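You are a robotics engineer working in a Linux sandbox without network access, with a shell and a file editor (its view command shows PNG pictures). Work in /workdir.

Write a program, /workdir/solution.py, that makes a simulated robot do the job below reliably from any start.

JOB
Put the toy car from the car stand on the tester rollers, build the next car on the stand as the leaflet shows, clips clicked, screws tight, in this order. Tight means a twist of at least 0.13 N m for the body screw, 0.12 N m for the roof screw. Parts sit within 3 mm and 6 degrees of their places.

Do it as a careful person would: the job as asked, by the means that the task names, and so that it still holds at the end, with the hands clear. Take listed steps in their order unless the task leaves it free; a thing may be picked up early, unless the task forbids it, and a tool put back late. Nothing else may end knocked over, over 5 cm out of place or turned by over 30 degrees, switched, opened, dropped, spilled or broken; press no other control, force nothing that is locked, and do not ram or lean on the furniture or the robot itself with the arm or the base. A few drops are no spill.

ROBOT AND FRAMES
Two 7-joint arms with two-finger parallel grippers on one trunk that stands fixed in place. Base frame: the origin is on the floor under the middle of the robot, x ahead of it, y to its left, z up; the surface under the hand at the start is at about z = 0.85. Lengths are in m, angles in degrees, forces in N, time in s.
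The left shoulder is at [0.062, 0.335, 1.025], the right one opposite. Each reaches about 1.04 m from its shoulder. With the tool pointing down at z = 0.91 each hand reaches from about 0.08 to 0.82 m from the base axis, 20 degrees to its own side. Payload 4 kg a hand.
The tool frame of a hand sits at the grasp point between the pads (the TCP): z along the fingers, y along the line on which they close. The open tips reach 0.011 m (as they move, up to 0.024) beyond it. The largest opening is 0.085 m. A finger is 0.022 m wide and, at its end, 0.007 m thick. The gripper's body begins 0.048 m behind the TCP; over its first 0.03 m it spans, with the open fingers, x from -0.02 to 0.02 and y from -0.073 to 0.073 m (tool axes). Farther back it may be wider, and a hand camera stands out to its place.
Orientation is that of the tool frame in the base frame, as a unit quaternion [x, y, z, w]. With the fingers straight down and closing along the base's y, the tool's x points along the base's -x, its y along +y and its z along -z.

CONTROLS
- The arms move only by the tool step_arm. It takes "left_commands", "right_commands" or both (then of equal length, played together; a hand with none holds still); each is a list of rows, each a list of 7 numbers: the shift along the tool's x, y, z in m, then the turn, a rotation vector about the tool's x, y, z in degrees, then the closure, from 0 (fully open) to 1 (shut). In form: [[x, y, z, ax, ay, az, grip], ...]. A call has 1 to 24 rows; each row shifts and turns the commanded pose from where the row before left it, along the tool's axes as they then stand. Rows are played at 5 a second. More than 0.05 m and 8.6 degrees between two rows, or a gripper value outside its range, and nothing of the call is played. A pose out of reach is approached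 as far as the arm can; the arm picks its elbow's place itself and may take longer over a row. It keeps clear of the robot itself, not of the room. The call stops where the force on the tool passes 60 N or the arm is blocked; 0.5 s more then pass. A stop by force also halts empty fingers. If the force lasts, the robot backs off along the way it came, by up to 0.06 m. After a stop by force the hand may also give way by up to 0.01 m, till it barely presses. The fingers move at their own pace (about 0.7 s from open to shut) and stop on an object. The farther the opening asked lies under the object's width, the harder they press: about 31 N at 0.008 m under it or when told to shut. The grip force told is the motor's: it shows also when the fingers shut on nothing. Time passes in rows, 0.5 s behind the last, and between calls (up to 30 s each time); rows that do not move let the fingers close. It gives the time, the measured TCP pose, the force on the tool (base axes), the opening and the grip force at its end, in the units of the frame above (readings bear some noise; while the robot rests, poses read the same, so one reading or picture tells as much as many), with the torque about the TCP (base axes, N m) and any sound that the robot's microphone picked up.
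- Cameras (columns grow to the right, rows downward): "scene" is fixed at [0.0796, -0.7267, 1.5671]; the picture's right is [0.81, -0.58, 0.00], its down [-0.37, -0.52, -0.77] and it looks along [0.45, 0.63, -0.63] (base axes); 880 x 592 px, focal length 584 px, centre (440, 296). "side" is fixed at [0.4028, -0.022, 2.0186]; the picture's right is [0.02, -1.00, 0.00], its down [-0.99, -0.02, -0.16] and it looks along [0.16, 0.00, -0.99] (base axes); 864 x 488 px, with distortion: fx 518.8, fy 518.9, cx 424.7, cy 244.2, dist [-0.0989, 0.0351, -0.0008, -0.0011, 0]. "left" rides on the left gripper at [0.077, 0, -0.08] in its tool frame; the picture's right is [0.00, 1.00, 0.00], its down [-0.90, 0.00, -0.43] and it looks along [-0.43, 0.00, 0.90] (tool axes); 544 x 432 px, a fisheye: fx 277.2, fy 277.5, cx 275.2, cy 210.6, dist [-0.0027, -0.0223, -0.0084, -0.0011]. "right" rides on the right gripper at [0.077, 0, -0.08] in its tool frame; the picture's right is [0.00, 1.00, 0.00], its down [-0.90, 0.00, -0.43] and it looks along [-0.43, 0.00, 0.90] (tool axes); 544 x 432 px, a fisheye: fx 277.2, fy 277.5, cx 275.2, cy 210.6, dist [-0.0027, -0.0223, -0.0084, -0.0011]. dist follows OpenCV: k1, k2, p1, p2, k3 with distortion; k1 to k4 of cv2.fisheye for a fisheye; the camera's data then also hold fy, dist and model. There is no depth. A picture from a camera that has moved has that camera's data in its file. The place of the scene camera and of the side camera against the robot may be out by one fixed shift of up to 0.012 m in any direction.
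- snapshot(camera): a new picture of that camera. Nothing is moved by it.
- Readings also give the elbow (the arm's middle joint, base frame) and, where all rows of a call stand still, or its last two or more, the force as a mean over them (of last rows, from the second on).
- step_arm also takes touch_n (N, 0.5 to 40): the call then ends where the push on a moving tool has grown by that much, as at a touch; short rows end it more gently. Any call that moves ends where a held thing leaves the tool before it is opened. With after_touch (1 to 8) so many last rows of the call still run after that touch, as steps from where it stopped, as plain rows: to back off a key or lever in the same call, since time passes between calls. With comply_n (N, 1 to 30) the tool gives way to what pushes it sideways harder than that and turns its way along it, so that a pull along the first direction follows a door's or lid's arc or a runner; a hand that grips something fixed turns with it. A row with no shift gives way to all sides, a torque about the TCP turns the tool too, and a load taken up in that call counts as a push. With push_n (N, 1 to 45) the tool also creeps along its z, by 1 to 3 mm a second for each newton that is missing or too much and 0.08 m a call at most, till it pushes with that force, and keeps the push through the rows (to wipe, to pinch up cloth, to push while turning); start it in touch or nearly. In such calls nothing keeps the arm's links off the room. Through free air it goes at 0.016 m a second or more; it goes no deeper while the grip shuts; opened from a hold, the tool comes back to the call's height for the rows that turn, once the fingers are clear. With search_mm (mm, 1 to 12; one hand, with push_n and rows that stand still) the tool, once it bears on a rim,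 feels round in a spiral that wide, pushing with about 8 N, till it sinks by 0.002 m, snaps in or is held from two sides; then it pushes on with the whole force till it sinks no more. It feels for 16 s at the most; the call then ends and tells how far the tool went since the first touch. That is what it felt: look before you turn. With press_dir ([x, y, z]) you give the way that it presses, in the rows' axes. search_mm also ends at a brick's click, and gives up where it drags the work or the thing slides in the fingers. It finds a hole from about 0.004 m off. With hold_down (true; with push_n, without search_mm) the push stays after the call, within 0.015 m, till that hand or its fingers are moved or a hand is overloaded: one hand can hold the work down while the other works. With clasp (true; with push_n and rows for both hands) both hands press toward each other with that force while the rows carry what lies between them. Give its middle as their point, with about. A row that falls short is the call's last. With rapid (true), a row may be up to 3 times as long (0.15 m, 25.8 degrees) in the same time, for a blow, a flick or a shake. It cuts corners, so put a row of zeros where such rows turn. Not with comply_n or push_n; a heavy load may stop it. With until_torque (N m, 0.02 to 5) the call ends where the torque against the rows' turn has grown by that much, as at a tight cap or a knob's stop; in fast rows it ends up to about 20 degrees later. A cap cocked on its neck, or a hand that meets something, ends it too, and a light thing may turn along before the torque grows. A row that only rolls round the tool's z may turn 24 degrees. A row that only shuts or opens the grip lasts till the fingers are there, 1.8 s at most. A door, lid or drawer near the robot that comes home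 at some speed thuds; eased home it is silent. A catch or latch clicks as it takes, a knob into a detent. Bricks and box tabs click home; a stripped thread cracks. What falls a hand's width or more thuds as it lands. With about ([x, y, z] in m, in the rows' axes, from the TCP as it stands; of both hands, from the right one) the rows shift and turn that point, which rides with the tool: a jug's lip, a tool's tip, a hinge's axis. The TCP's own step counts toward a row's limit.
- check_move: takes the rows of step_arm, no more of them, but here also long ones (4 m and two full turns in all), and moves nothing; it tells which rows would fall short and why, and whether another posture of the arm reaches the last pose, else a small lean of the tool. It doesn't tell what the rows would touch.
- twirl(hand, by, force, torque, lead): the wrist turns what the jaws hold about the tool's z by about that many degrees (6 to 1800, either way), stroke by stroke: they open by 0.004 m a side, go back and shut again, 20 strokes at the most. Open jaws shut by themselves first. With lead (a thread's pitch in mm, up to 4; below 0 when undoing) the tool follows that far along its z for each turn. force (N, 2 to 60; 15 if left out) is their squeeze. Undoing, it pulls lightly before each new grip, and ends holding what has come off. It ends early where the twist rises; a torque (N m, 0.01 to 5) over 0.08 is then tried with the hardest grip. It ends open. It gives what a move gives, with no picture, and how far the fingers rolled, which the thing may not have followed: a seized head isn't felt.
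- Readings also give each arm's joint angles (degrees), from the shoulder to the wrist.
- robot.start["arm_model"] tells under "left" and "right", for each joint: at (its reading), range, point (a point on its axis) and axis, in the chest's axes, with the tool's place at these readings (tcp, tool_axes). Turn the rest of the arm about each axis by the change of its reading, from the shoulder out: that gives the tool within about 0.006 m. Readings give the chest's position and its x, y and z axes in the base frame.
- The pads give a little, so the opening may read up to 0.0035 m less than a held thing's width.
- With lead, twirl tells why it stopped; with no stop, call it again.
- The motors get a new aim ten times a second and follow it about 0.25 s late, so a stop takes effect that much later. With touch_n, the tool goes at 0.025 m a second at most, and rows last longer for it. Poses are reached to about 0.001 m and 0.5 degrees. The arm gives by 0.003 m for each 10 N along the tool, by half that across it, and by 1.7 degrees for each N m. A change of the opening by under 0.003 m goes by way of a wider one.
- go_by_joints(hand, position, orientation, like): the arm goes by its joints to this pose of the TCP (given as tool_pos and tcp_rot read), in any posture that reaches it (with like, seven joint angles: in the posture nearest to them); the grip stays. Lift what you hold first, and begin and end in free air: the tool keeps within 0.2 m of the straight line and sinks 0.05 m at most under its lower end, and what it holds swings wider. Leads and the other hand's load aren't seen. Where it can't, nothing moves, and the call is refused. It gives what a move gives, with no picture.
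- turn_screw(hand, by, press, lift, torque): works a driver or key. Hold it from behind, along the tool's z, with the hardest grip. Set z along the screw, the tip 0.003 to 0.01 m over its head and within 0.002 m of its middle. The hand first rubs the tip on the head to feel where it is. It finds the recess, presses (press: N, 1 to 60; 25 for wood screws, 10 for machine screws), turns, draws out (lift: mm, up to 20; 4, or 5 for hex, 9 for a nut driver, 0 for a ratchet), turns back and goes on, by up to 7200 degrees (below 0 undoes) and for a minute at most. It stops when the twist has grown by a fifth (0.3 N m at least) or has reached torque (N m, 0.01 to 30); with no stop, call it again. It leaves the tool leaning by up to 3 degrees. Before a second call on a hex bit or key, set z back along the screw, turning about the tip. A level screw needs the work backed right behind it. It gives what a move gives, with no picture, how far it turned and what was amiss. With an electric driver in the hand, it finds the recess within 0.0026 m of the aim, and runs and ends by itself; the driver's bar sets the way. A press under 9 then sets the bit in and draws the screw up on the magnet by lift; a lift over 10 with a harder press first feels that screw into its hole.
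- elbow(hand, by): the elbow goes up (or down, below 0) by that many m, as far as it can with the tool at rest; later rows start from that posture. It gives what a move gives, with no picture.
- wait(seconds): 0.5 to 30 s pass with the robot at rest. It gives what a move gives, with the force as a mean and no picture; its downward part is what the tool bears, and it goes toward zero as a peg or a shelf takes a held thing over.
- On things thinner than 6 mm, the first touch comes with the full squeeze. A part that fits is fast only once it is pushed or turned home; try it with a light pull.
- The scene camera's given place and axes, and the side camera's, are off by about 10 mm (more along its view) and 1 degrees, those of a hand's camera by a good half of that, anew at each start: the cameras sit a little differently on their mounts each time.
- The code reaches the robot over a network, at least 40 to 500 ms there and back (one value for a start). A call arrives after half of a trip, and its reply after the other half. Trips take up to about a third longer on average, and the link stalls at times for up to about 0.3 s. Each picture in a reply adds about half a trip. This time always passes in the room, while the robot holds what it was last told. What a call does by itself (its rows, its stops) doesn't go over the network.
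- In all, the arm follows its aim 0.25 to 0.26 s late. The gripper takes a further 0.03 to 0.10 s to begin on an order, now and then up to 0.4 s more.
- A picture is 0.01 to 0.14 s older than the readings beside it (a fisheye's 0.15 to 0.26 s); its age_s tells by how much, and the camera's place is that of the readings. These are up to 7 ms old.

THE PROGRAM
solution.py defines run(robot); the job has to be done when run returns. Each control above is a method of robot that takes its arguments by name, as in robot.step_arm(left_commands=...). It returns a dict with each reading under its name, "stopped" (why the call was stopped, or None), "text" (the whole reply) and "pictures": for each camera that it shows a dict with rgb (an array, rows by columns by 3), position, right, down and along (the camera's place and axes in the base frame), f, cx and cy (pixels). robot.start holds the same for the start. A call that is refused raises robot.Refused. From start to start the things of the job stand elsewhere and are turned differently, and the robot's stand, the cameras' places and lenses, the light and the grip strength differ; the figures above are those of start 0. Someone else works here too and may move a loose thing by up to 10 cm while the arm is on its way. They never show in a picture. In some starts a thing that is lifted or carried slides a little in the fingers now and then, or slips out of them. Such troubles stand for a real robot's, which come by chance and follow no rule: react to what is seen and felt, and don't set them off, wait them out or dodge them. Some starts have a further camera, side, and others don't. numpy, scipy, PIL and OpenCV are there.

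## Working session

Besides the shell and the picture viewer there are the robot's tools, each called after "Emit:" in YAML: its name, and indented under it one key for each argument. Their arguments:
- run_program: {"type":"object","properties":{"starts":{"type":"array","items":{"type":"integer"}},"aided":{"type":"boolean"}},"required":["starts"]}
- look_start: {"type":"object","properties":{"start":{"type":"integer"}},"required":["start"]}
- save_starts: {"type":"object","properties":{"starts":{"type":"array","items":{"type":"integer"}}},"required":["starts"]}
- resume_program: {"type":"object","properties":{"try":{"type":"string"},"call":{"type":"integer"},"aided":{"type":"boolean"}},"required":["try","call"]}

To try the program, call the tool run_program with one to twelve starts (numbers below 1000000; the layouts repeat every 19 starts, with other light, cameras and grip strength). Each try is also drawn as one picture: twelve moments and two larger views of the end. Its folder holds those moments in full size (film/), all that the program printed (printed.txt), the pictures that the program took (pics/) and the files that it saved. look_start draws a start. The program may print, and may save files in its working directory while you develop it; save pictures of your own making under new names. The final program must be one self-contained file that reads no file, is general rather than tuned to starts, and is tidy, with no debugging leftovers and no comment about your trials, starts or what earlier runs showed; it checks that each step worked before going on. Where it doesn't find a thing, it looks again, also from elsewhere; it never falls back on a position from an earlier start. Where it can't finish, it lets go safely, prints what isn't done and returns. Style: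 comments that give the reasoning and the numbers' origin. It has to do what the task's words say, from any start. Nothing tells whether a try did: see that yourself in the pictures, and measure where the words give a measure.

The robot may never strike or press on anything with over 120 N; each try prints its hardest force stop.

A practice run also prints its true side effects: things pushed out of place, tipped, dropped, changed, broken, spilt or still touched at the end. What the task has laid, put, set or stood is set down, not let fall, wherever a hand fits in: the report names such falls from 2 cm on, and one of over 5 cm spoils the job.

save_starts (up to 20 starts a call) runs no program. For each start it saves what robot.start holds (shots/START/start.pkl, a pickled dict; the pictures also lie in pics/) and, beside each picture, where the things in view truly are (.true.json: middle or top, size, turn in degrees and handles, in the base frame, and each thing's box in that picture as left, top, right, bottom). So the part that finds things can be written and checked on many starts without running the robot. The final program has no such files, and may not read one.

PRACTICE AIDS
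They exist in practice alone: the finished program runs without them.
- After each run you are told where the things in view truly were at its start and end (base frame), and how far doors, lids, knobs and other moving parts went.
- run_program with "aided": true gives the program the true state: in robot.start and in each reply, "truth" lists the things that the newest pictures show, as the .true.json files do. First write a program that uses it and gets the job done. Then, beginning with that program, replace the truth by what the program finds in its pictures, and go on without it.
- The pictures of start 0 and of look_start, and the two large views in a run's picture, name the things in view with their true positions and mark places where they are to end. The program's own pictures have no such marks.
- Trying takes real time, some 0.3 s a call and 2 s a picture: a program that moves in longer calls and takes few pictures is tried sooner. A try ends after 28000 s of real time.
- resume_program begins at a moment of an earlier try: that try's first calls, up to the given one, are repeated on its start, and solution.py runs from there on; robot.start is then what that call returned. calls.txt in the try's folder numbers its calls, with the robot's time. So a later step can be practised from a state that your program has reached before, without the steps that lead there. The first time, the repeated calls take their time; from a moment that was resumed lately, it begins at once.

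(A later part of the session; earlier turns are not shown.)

View /workdir/dev/a.png

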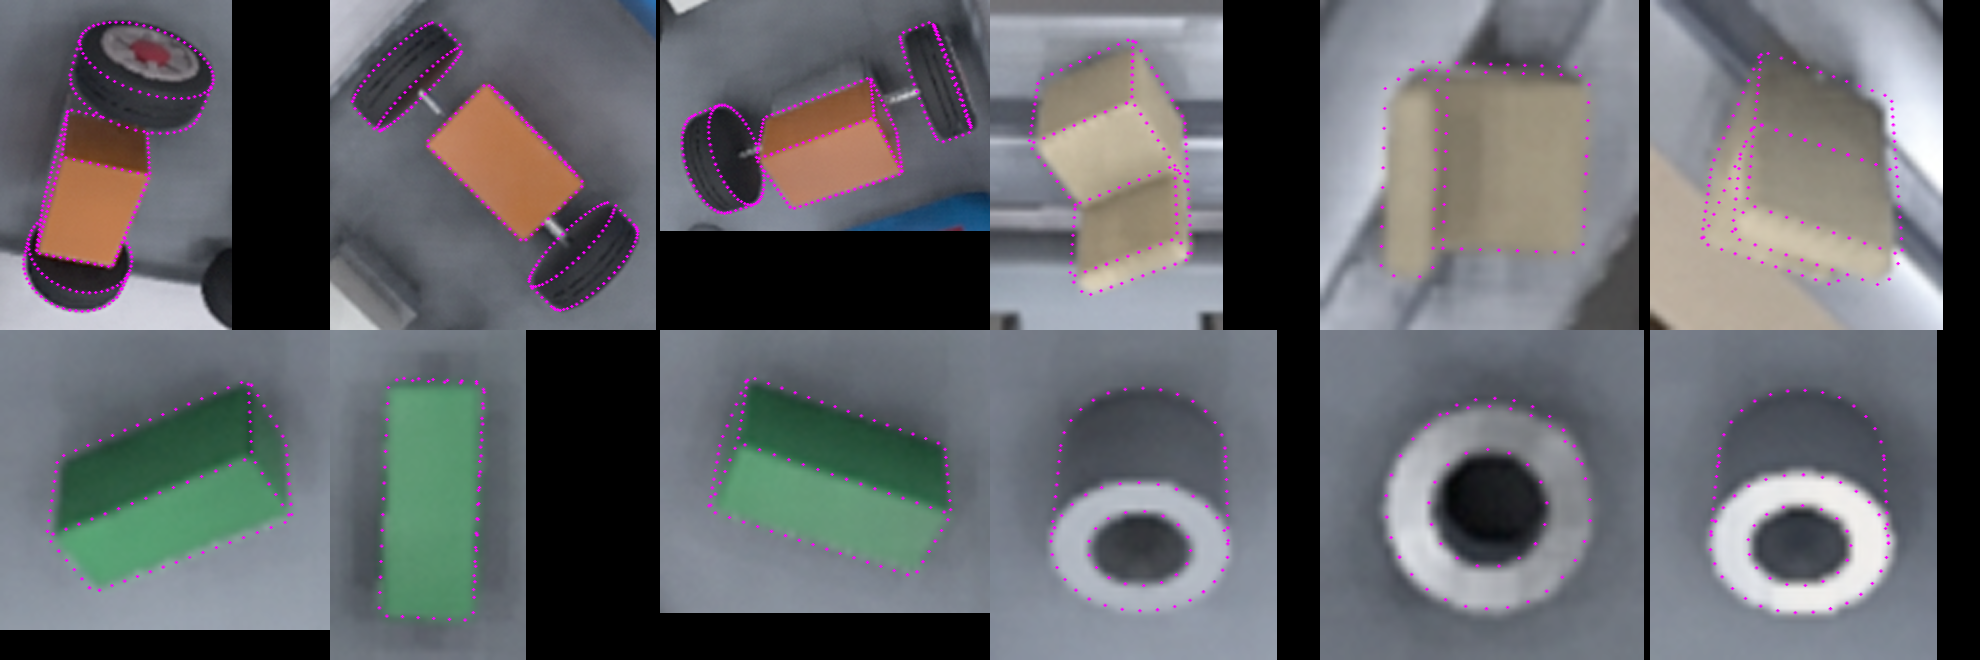

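```bash
cd /workdir; ls -la . dev dev/src; ls runs
```

```text
.:
total 68
drwxr-xr-x  7 agent agent  4096 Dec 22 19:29 .
drwxr-xr-x 22 root  root   4096 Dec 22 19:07 ..
drwxr-xr-x  3 agent agent  4096 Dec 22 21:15 dev
drwxr-xr-x  2 agent agent  4096 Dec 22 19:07 pics
drwxr-xr-x 14 agent agent  4096 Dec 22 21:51 runs
drwxr-xr-x 21 agent agent  4096 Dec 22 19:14 shots
-rw-r--r--  1 agent agent 29711 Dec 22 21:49 solution.py
drwxr-xr-x  3 agent agent  4096 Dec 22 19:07 start0

dev:
total 8768
drwxr-xr-x 3 agent agent    4096 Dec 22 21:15 .
drwxr-xr-x 7 agent agent    4096 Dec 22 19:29 ..
-rw-r--r-- 1 agent agent 1001596 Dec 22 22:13 a.png
-rw-r--r-- 1 agent agent 3923203 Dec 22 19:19 b.png
-rw-r--r-- 1 agent agent    2926 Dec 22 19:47 ba.py
-rw-r--r-- 1 agent agent 3979084 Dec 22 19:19 c.png
-rw-r--r-- 1 agent agent    3024 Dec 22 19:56 camlib.py
-rw-r--r-- 1 agent agent    1054 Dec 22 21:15 e1.py
-rw-r--r-- 1 agent agent    1794 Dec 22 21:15 hook.py
-rwxr-xr-x 1 agent agent     246 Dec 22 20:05 lg.sh
-rw-r--r-- 1 agent agent    2186 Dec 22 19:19 lib0.py
-rw-r--r-- 1 agent agent    6035 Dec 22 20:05 lib1.py
-rw-r--r-- 1 agent agent      81 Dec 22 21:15 mk.sh
-rw-r--r-- 1 agent agent     900 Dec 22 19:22 sheet.py
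drwxr-xr-x 2 agent agent    4096 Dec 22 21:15 src
-rw-r--r-- 1 agent agent     425 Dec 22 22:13 t1.py
-rw-r--r-- 1 agent agent     740 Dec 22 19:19 truth.py
-rw-r--r-- 1 agent agent    1772 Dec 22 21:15 vdev.py
-rw-r--r-- 1 agent agent    2181 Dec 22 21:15 x0.py

dev/src:
total 40
drwxr-xr-x 2 agent agent 4096 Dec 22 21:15 .
drwxr-xr-x 3 agent agent 4096 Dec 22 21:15 ..
-rw-r--r-- 1 agent agent 6021 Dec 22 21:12 10_geometry.py
-rw-r--r-- 1 agent agent 2628 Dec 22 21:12 20_shapes.py
-rw-r--r-- 1 agent agent 8624 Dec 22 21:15 30_vision.py
-rw-r--r-- 1 agent agent 7409 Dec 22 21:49 40_arm.py
002_start0
003_start0
004_start0
005_start0
005_start4
006_start10
007_start10
008_start10
009_start10
010_start10
011_start10
012_start10
```

```bash
cd /workdir/dev; cat src/10_geometry.py src/20_shapes.py
```

```text
import itertools

import cv2
import numpy as np
from scipy.optimize import least_squares
from scipy.spatial.transform import Rotation

MM = 0.001
UP = np.array([0.0, 0.0, 1.0])


# ----------------------------------------------------------------------------
# Poses are 4 x 4 matrices, in metres.
# ----------------------------------------------------------------------------

def turn(vector):
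    """The rotation matrix of a rotation vector given in degrees."""
    return Rotation.from_rotvec(np.radians(vector)).as_matrix()


def turn_vector(rot):
    return np.degrees(Rotation.from_matrix(rot).as_rotvec())


def frame(point=(0, 0, 0), rot=None, yaw=0.0):
    pose = np.eye(4)
    pose[:3, :3] = turn([0, 0, yaw]) if rot is None else rot
    pose[:3, 3] = point
    return pose


def offset(x=0.0, y=0.0, z=0.0, yaw=0.0):
    """A pose given in millimetres and degrees."""
    return frame(np.array([x, y, z]) * MM, yaw=yaw)


def inverse(pose):
    return frame(-pose[:3, :3].T @ pose[:3, 3], pose[:3, :3].T)


def apply(pose, points):
    return np.asarray(points, float) @ pose[:3, :3].T + pose[:3, 3]


def shifted(pose, shift):
    return frame(pose[:3, 3] + shift, pose[:3, :3])


def raised(pose, height):
    return shifted(pose, UP * height)


def yaw_of(pose):
    return np.degrees(np.arctan2(pose[1, 0] - pose[0, 1], pose[0, 0] + pose[1, 1]))


def tilt_of(pose):
    return np.degrees(np.arccos(np.clip(pose[2, 2], -1, 1)))


def wrap(angle, period=360.0):
    return (angle + period / 2) % period - period / 2


def unit(vectors):
    return vectors / (np.linalg.norm(vectors, axis=-1, keepdims=True) + 1e-12)


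def flat_distance(a, b):
    return np.hypot(a[0] - b[0], a[1] - b[1])


class Shape:
    """A thing's outline, in millimetres in its own frame.

    boxes: (x0, x1, y0, y1, z0, z1). rods: (axis, centre, radius, from, to),
    the centre given in the two other coordinates. marks: lines of points that
    show on the surface. cores: boxes that only hide what lies behind them.
    """

    STEP = 2 * MM  # between edge samples: some 4 pixels in a close view

    def __init__(self, boxes=(), rods=(), marks=(), cores=()):
        self.boxes = np.array([*boxes, *cores], float).reshape(-1, 3, 2) * MM
        self.rods = [(axis, np.array(centre) * MM, radius * MM, low * MM, high * MM)
                     for axis, centre, radius, low, high in rods]
        lines = [np.array(mark, float) * MM for mark in marks]
        self.hulls = [np.array(list(itertools.product(*box))) for box in self.boxes]
        for corners in self.hulls[:len(boxes)]:
            lines += [corners[[i, i | bit]] for i in range(8) for bit in (1, 2, 4) if not i & bit]
        for axis, centre, radius, low, high in rods:
            rims = [np.array(circle(axis, centre, radius, end)) * MM for end in (low, high)]
            lines += rims
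            self.hulls.append(np.vstack(rims))
        samples = [self._sample(line) for line in lines] or [(np.zeros((0, 3)),) * 2]
        self.points, self.tangents = (np.vstack(part) for part in zip(*samples))
        self.corners = np.vstack(self.hulls)
        self.low, self.high = self.corners.min(0), self.corners.max(0)
        self.middle = (self.low + self.high) / 2

    def _sample(self, line):
        legs = np.diff(line, axis=0)
        ends = np.cumsum(np.linalg.norm(legs, axis=1))
        count = max(1, int(round(ends[-1] / self.STEP)))
        at = (np.arange(count) + 0.5) * ends[-1] / count
        leg = np.searchsorted(ends, at)
        return line[leg + 1] - unit(legs[leg]) * (ends[leg] - at)[:, None], unit(legs[leg])

    def edges(self, eye):
        """Edge samples and their tangents, with the rods' flanks as seen from eye."""
        points, tangents = [self.points], [self.tangents]
        for axis, centre, radius, low, high in self.rods:
            away = np.delete(eye, axis) - centre
            share = radius / max(np.linalg.norm(away), radius)
            along, across = unit(away), unit(np.array([-away[1], away[0]]))
            for side in (-1, 1):
                foot = centre + radius * (share * along + side * np.sqrt(1 - share ** 2) * across)
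                flank = self._sample(np.array([np.insert(foot, axis, end) for end in (low, high)]))
                points.append(flank[0])
                tangents.append(flank[1])
        return np.vstack(points), np.vstack(tangents)

    def hides(self, eye, points, skin=0.15 * MM):
        """Which of the points the solid, shrunk by skin, hides from eye."""
        ray = points - eye
        ray[np.abs(ray) < 1e-9] = 1e-9
        near = (self.boxes[:, :, 0] + skin - eye) / ray[:, None]
        far = (self.boxes[:, :, 1] - skin - eye) / ray[:, None]
        enter, leave = np.minimum(near, far).max(2), np.maximum(near, far).min(2)
        hidden = ((enter < leave) & (enter < 1) & (leave > 0)).any(1)
        for axis, centre, radius, low, high in self.rods:
            start, way = np.delete(eye, axis) - centre, np.delete(ray, axis, axis=1)
            a, b = (way * way).sum(1), way @ start
            root = np.sqrt(np.maximum(b * b - a * (start @ start - (radius - skin) ** 2), 0))
            near = (low + skin - eye[axis]) / ray[:, axis]
            far = (high - skin - eye[axis]) / ray[:, axis]
            enter = np.maximum((-b - root) / a, np.minimum(near, far))
            leave = np.minimum((-b + root) / a, np.maximum(near, far))
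            hidden |= (enter < leave) & (enter < 1) & (leave > 0)
        return hidden


def circle(axis, centre, radius, level):
    angles = np.linspace(0, 2 * np.pi, 25)
    return [np.insert(np.array(centre) + radius * np.array([np.cos(a), np.sin(a)]), axis, level)
            for a in angles]


def block(width, length, low, high, x=0.0, y=0.0):
    return (x - width / 2, x + width / 2, y - length / 2, y + length / 2, low, high)


def outline(width, length, z, x=0.0, y=0.0):
    return [(x + i * width / 2, y + j * length / 2, z)
            for i, j in ((-1, -1), (1, -1), (1, 1), (-1, 1), (-1, -1))]


# ----------------------------------------------------------------------------
# The things of the job, measured in calibrated close-up pictures. Each frame
# has its origin under the middle of the thing, y to the car's rear, z up.
# ----------------------------------------------------------------------------

DECK = 5.3  # the chassis's top face, on which the parts sit
PEG_TOP = 14.0
FRONT_POST, REAR_POST = -28.9, 65.9
PEGS = {"front axle": (0, -48.3), "dashboard": (0, -11.8), "horn": (0, 1.0),
        "left seat": (13.2, 19.5), "right seat": (-13.2, 19.5), "motor axle": (0, 47.3)}
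PEG_SIZES = {"front axle": (10, 5), "dashboard": (21.5, 4), "horn": (14, 5),
             "left seat": (6.5, 6.5), "right seat": (6.5, 6.5), "motor axle": (18, 3.5)}

CHASSIS = Shape(
    boxes=[*(block(*PEG_SIZES[name], DECK, PEG_TOP, *PEGS[name]) for name in PEGS),
           block(3, 39.3, 2, 13.5, 27.5, 1.5), block(3, 39.3, 2, 13.5, -27.5, 1.5),
           block(15, 55.3, 0, 2, 33, 1.6), block(15, 55.3, 0, 2, -33, 1.6)],
    rods=[(2, (0, FRONT_POST), 4.2, DECK, 28), (2, (0, REAR_POST), 4.2, DECK, 28)],
    marks=[*([(x, -62, DECK), (x, 71, DECK)] for x in (-25.3, 25.3)),
           *([(-18, y, 2), (18, y, 2)] for y in (-82.4, 82.4))],
    cores=[block(50, 133, 0, DECK, 0, 4.5), block(50, 164, 0, 2)])

STAND = Shape(
    boxes=[block(50, 4, -4, 7, 0, 88.3), block(50, 4, -4, 7, 0, -88.3),
           block(2, 28, -4, 4, 43.3), block(2, 28, -4, 4, -43.3)],
    marks=[*([(x, -86, 0), (x, 86, 0)] for x in (-25, 25)),
           *([(25 * i, 14 * j, 0), (42 * i, 14 * j, 0)] for i in (-1, 1) for j in (-1, 1))],
    cores=[block(50, 172, -4, 0), block(84, 28, -4, 0)])


def axle_shape(width, length, height, y):
    return Shape(boxes=[block(width, length, 0, height)],
                 rods=[(0, (y, 4), 17, 31, 41), (0, (y, 4), 17, -41, -31)])


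MOTOR_AXLE = axle_shape(36, 22, 20, 4)
FRONT_AXLE = axle_shape(30, 14, 18, 0)
HORN = Shape(boxes=[block(30, 12, 0, 16)])
BALLAST = Shape(rods=[(2, (0, 0), 9.5, 0, 16)], marks=[circle(2, (0, 0), 5.5, 16)])
SEAT = Shape(boxes=[block(19, 20, 0, 18), block(19, 5, 18, 35, 0, 7.5)])
DASHBOARD = Shape(boxes=[block(44, 9, 0, 35)], rods=[(1, (12, 26), 6.5, 4.5, 8.5)])
SCREW = Shape(rods=[(2, (0, 0), 7.5, 16, 28), (2, (0, 0), 3, 0, 16)])
ROOF = Shape(marks=[outline(57, 45.5, 7), circle(2, (0, 6.4), 3.5, 7)], cores=[block(57, 45.5, 3, 7)])
BODY = Shape(marks=[outline(51, 45.5, 51, 0, 15.9), circle(2, (0, 24.5), 3.5, 51),
                    circle(2, (0, -29), 3.3, 33), circle(2, (0, 66), 3.3, 33)],
             cores=[block(51, 45.5, 30, 51, 0, 15.9), block(76, 160, 0, 28)])
```

```bash
cd /workdir/dev; cat src/30_vision.py src/40_arm.py
```

```text
# ----------------------------------------------------------------------------
# Pictures, and fitting a shape's edges to them.
# ----------------------------------------------------------------------------

# The hand camera's nominal place in the tool frame (its axes: right, down, along).
CAMERA = frame([0.077, 0, -0.08], turn([0, -25.5, 0]) @ turn([0, 0, 90]))


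def finger_reach(width):
    """How far the tips stand beyond the TCP: 11 mm open, 24 mm shut, on a 57 mm link."""
    return 0.024 - 0.057 + np.sqrt(0.057 ** 2 - ((width - 0.012) / 2) ** 2)


def hand_shape(width):
    """The fingers and, roughly, the linkage behind them, as far as they block the view."""
    inner, tip = width / 2 / MM, finger_reach(width) / MM
    return Shape(cores=[(-12, 12, inner, inner + 14, tip - 45, tip),
                        (-12, 12, -inner - 14, -inner, tip - 45, tip),
                        (-20, 20, inner - 6, inner + 36, -70, tip - 38),
                        (-20, 20, -inner - 36, 6 - inner, -70, tip - 38),
                        (-22, 22, -75, 75, -150, -40)])


class View:
    """One picture of a hand's fisheye camera."""

    def __init__(self, picture, tcp, width, mount):
        # The camera's axes are told with more digits than the tool's quaternion.
        axes = np.array([picture["right"], picture["down"], picture["along"]], float).T
        self.tool = frame(tcp, Rotation.from_matrix(axes).as_matrix() @ CAMERA[:3, :3].T)
        self.nominal = self.tool @ CAMERA
        self.focal = np.array([picture["f"], picture.get("fy", picture["f"])])
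        self.centre = np.array([picture["cx"], picture["cy"]])
        self.lens = np.array(picture["dist"], float)[:4]
        self.rgb = np.asarray(picture["rgb"])[:, :, :3]
        self.size = np.array(self.rgb.shape[1::-1])
        self.hand = hand_shape(width)
        self.tone = cv2.GaussianBlur(self.rgb.astype(np.float32) / 255, (0, 0), 0.6)
        self.mount(mount)

    def mount(self, error):
        """Set the camera's true place, given the error of its mount."""
        self.pose = self.nominal @ error
        self.eye = self.pose[:3, 3]

    def _bend(self, angle):
        k, square = self.lens, angle * angle
        return 1 + square * (k[0] + square * (k[1] + square * (k[2] + square * k[3])))

    def project(self, points):
        local = (points - self.eye) @ self.pose[:3, :3]
        radius = np.hypot(local[..., 0], local[..., 1]) + 1e-12
        angle = np.minimum(np.arctan2(radius, local[..., 2]), 1.4)
        return local[..., :2] * (angle * self._bend(angle) / radius)[..., None] * self.focal + self.centre

    def local_rays(self, pixels):
        plane = (np.asarray(pixels, float) - self.centre) / self.focal
        bent = np.linalg.norm(plane, axis=-1) + 1e-12
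        angle = bent
        for _ in range(6):
            angle = np.minimum(bent / self._bend(angle), 1.4)
        return np.concatenate([plane * (np.sin(angle) / bent)[..., None], np.cos(angle)[..., None]], -1)

    def on_level(self, pixels, z):
        """Where the pixels' rays meet the level z."""
        rays = self.local_rays(pixels) @ self.pose[:3, :3].T
        return self.eye + rays * ((z - self.eye[2]) / np.minimum(rays[..., 2], -0.05))[..., None]

    def in_frame(self, pixels):
        # The fisheye's image circle ends about one radian off its axis.
        return (((pixels > 4) & (pixels < self.size - 5)).all(-1)
                & (np.linalg.norm((pixels - self.centre) / self.focal, axis=-1) < 0.97))

    def sees(self, points, others=()):
        """Which points are in the picture and hidden neither by the hand nor by the others."""
        points = np.atleast_2d(points)
        seen = self.in_frame(self.project(points))
        for shape, pose in [(self.hand, self.tool), *others]:
            back = inverse(pose)
            seen &= ~shape.hides(apply(back, self.eye), apply(back, points))
        return seen

    def edges(self, shape, pose, others=()):
        """The shape's visible edge samples: points, their pixels, and normals in the picture."""
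        points, tangents = shape.edges(apply(inverse(pose), self.eye))
        points, tangents = apply(pose, points), tangents @ pose[:3, :3].T
        pixels = self.project(points)
        along = self.project(points + tangents * MM) - pixels
        scale = self.focal[0] * MM / np.linalg.norm(points - self.eye, axis=1)
        # An edge seen end-on has no direction in the picture.
        keep = self.sees(points, [(shape, pose), *others]) & (np.linalg.norm(along, axis=1) > 0.3 * scale)
        return points[keep], pixels[keep], unit(along[keep])[:, ::-1] * [1, -1]

    def read(self, image, pixels):
        grid = pixels.reshape(-1, pixels.shape[-2], 2).astype(np.float32)
        values = cv2.remap(image, grid[..., 0], grid[..., 1], cv2.INTER_LINEAR,
                           borderMode=cv2.BORDER_REPLICATE)
        return values.reshape(pixels.shape[:-1] + image.shape[2:])

    def contrast(self, pixels, normals, reach):
        """Edge strength across each sample, every half pixel out to reach."""
        steps = np.arange(-2 * reach - 1, 2 * reach + 2) / 2
        line = pixels[:, None] + steps[:, None] * normals[:, None]
        aside = normals[:, None, ::-1] * [1, -1]
        profile = sum(self.read(self.tone, line + k * aside) for k in (-1, 0, 1)) / 3
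        slope = np.linalg.norm(profile[:, 2:] - profile[:, :-2], axis=2)
        # Dark parts have faint edges; scale by the local brightness, the same along a profile.
        return steps[1:-1], slope / np.sqrt(profile.mean((1, 2)) + 0.05)[:, None]


FAINT_EDGE = 0.03  # contrast per pixel that stands clear of the cameras' grain


def find_edges(view, pixels, normals, reach):
    """For each sample, the offset in pixels to the best edge nearby, and how clear that is."""
    steps, strength = view.contrast(pixels, normals, reach + 1)
    peak = (strength[:, 1:-1] >= strength[:, :-2]) & (strength[:, 1:-1] > strength[:, 2:])
    merit = peak * np.sqrt(strength[:, 1:-1]) * np.exp(-0.5 * (steps[1:-1] / (0.7 * reach)) ** 2)
    rows, best = np.arange(len(pixels)), merit.argmax(1)
    before, at, after = (strength[rows, best + k] for k in range(3))
    fraction = 0.25 * (before - after) / np.minimum(before - 2 * at + after, -1e-6)
    clear = peak[rows, best] * at ** 2 / (at ** 2 + FAINT_EDGE ** 2)
    return steps[best + 1] + np.clip(fraction, -0.25, 0.25), clear


def fit(shape, pose, views, slack, reaches=(5, 3, 2, 2), others=(), axes=np.eye(3), prior=None):
    """Refine a pose until the shape's edges lie on edges in the views.

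    slack: how far it may stray from prior (default: the first pose), in mm
    along and degrees about axes. Returns the pose and the share of the
    visible edges that were found, 0 to 1.
    """
    prior = pose if prior is None else prior
    stiffness = 1 / (np.array(slack, float) * np.repeat([MM, np.pi / 180], 3)) ** 2
    quality = 0.0
    for reach in reaches:
        middle = apply(pose, shape.middle)
        rows, offsets, weights = [], [], []
        for view in views:
            points, pixels, normals = view.edges(shape, pose, others)
            if len(points) < 3:
                continue
            shift, clear = find_edges(view, pixels, normals, reach)
            pull = np.stack([((view.project(points + axis * 1e-4) - pixels) * normals).sum(1)
                             for axis in np.eye(3)], 1) / 1e-4
            rows.append(np.hstack([pull @ axes, np.cross(points - middle, pull) @ axes]))
            offsets.append(shift)
            weights.append(clear)
        if not rows:
            return pose, 0.0
        rows, offsets, weights = np.vstack(rows), np.concatenate(offsets), np.concatenate(weights)
        strayed = np.concatenate([(middle - apply(prior, shape.middle)) @ axes,
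                                  np.radians(turn_vector(pose[:3, :3] @ prior[:3, :3].T)) @ axes])
        step = np.zeros(6)
        for scale in np.array([0.8, 0.5, 0.35, 0.3]) * reach:
            # Neighbouring samples share their errors, so each counts as one pixel uncertain.
            robust = weights / (1 + ((offsets - rows @ step) / scale) ** 2) ** 2
            step = np.linalg.solve((rows.T * robust) @ rows + np.diag(stiffness),
                                   (rows.T * robust) @ offsets - stiffness * strayed)
        spin = turn(np.degrees(axes @ step[3:]))
        pose = frame(middle + axes @ step[:3] + spin @ (pose[:3, 3] - middle), spin @ pose[:3, :3])
        quality = float(np.mean(weights * np.exp(-0.5 * ((offsets - rows @ step) / 0.8) ** 2)))
    return pose, quality


# ----------------------------------------------------------------------------
# Moving an arm.
# ----------------------------------------------------------------------------

FULL_OPENING = 0.085
WRIST = 0.31  # from the TCP back to the wrist's centre (arm_model)
STRETCH = 0.722  # shoulder to wrist: 0.735 with the elbow straight, less a margin
POINTING_DOWN = np.diag([-1.0, 1.0, -1.0])


class Trouble(Exception):
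    """A step went wrong; the caller looks again or gives up."""


def hand_pose(point, yaw, lean=0.0):
    """The tool pointing down, turned by yaw, then leaning its tips toward its camera's side."""
    return frame(point, turn([0, 0, yaw]) @ POINTING_DOWN @ turn([0, lean, 0]))


def lean_and_yaw(pose):
    """Split a tool's orientation into a lean (a level rotation vector) and a yaw."""
    axis = np.cross(-UP, pose[:3, 2])
    lean = unit(axis) * np.degrees(np.arctan2(np.linalg.norm(axis), -pose[2, 2]))
    return lean, yaw_of(turn(-lean) @ pose[:3, :3] @ POINTING_DOWN)


class Arm:
    def __init__(self, robot, side):
        self.robot, self.side = robot, side
        self.sign = 1 if side == "left" else -1
        self.shoulder = np.array([0.062, 0.335 * self.sign, 1.025])
        self.reply = robot.start
        self.aim = self.tool  # the commanded pose, which rows are counted from
        self.closure = 0.0
        self.mount = np.eye(4)
        self.heard = ""

    @property
    def tool(self):
        return frame(self.reply[self.side + "_tool_pos"],
                     Rotation.from_quat(self.reply[self.side + "_tcp_rot"]).as_matrix())

    @property
    def width(self):
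        return self.reply[self.side + "_gripper_width"]

    def call(self, control, **arguments):
        reply = getattr(self.robot, control)(**arguments)
        self.heard += " ".join(line for line in reply["text"].splitlines() if line.startswith("heard"))
        if self.side + "_tool_pos" in reply:
            self.reply = reply
        return reply

    def roll(self, pose):
        """The tool's yaw against the arm's heading, 0 to 360: the last joint's ends lie at both."""
        wrist = pose[:3, 3] - WRIST * pose[:3, 2] - self.shoulder
        return (lean_and_yaw(pose)[1] - np.degrees(np.arctan2(wrist[1], wrist[0]))) % 360

    def stretch(self, pose):
        return np.linalg.norm(pose[:3, 3] - WRIST * pose[:3, 2] - self.shoulder)

    def reaches(self, pose):
        return self.stretch(pose) < STRETCH and 20 < self.roll(pose) < 340

    def _path(self, goals, step):
        """Rows through the goals, eased at both ends, never rolling across the last joint's gap."""
        knots = []
        for pose in [self.aim, *goals]:
            lean, yaw = lean_and_yaw(pose)
            heading = wrap(yaw - self.roll(pose))
            knots.append([*pose[:3, 3], *lean, heading + self.roll(pose)])
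        knots = np.array(knots)
        legs = np.diff(knots, axis=0)
        # Rows may hold 50 mm and 8.6 degrees.
        cost = np.maximum(np.linalg.norm(legs[:, :3], axis=1) / step, np.linalg.norm(legs[:, 3:], axis=1) / 8)
        marks = np.concatenate([[0], np.cumsum(cost + 1e-6)])
        pace = np.ones(int(np.ceil(marks[-1])))
        if step > 0.005 and marks[-1] > 1:
            pace = np.concatenate([[0.5], pace[1:], [0.5, 0.2]])
        at = np.cumsum(pace) / pace.sum() * marks[-1]
        rows = np.stack([np.interp(at, marks, column) for column in knots.T], 1)
        return [frame(row[:3], turn(row[3:6]) @ hand_pose(row[:3], row[6])[:3, :3]) for row in rows]

    def _play(self, poses, **options):
        """Play absolute poses as rows. Returns whether something stopped them."""
        for first in range(0, len(poses), 24):
            chain = [self.aim, *poses[first:first + 24]]
            steps = [inverse(a) @ b for a, b in zip(chain, chain[1:])]
            rows = [[*map(float, s[:3, 3]), *map(float, turn_vector(s[:3, :3])), self.closure] for s in steps]
            reply = self.call("step_arm", **{self.side + "_commands": rows}, **options)
            self.aim = chain[-1]
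            if "out of reach" in reply["text"]:
                self.aim = self.tool
                raise Trouble("a pose is out of reach")
            if reply["stopped"]:
                self.aim = self._stopping_place(chain)
                return True
        return False

    def _stopping_place(self, chain):
        """After a stop the commanded pose lies on the rows' line, as far along as the tool got."""
        tool = self.tool
        between = [frame(a[:3, 3] + share * (b - a)[:3, 3],
                         a[:3, :3] @ turn(share * turn_vector(a[:3, :3].T @ b[:3, :3])))
                   for a, b in zip(chain, chain[1:]) for share in np.linspace(0, 1, 11)]
        misses = [np.linalg.norm((pose - tool)[:3] * [0.1, 0.1, 0.1, 1]) for pose in between]
        return between[int(np.argmin(misses))] if min(misses) < 3 * MM else tool

    def move(self, *goals, step=0.045, **options):
        """Move through the goals. Returns whether a touch stopped the move."""
        stopped = self._play(self._path(goals, step), **options)
        if stopped and not options:
            raise Trouble("the hand met something")
        return stopped

    def travel(self, goal, height, step=0.045):
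        """Go to a pose by way of a safe height."""
        way = [raised(pose, max(0.0, height - pose[2, 3])) for pose in (self.aim, goal)]
        self.move(*way, goal, step=step)

    def rise(self, height):
        self.move(raised(self.aim, height), step=0.015)

    def feel(self, shift, force, step=0.002):
        """Move slowly until the push has grown by force. Returns whether it has."""
        return self.move(shifted(self.aim, shift), step=step, touch_n=force)

    def settle(self, goal, within=0.5 * MM, tries=3):
        """Reach a pose closely. The joints stick by about 1 mm; a dying wiggle frees them."""
        for _ in range(tries):
            wiggle = [frame(goal[:3, 3] + 1.2 * MM * size, goal[:3, :3] @ turn([0.3 * size] * 3))
                      for size in np.linspace(1, 0, 9) * (-1) ** np.arange(9)]
            if self._play(self._path([goal], 0.015) + wiggle):
                raise Trouble("the hand met something")
            tool = self.tool
            if flat_distance(tool[:3, 3], goal[:3, 3]) < within and abs(tool[2, 3] - goal[2, 3]) < 2 * within:
                return
            # Most of what is left is an offset of the commanded pose: count rows from there.
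            self.aim = frame(goal[:3, 3] + 0.75 * (tool - goal)[:3, 3],
                             turn(0.75 * turn_vector(tool[:3, :3] @ goal[:3, :3].T)) @ goal[:3, :3])

    def set_opening(self, width):
        """The opening for the moves to come."""
        self.closure = float(np.clip(1 - width / FULL_OPENING, 0, 1))

    def open_to(self, width):
        self.set_opening(width)
        self._play([self.aim])

    def look(self):
        reply = self.call("snapshot", camera=self.side)
        return View(reply["pictures"][self.side], self.tool[:3, 3], self.width, self.mount)

    def viewpoint(self, target, distance, yaw, slant=0.0):
        """The tool pose whose camera looks at target from distance, slant degrees off the plumb."""
        tool = hand_pose((0, 0, 0), yaw, 25.5 - slant)
        camera = tool @ CAMERA
        return shifted(tool, np.asarray(target) - distance * camera[:3, 2] - camera[:3, 3])
```

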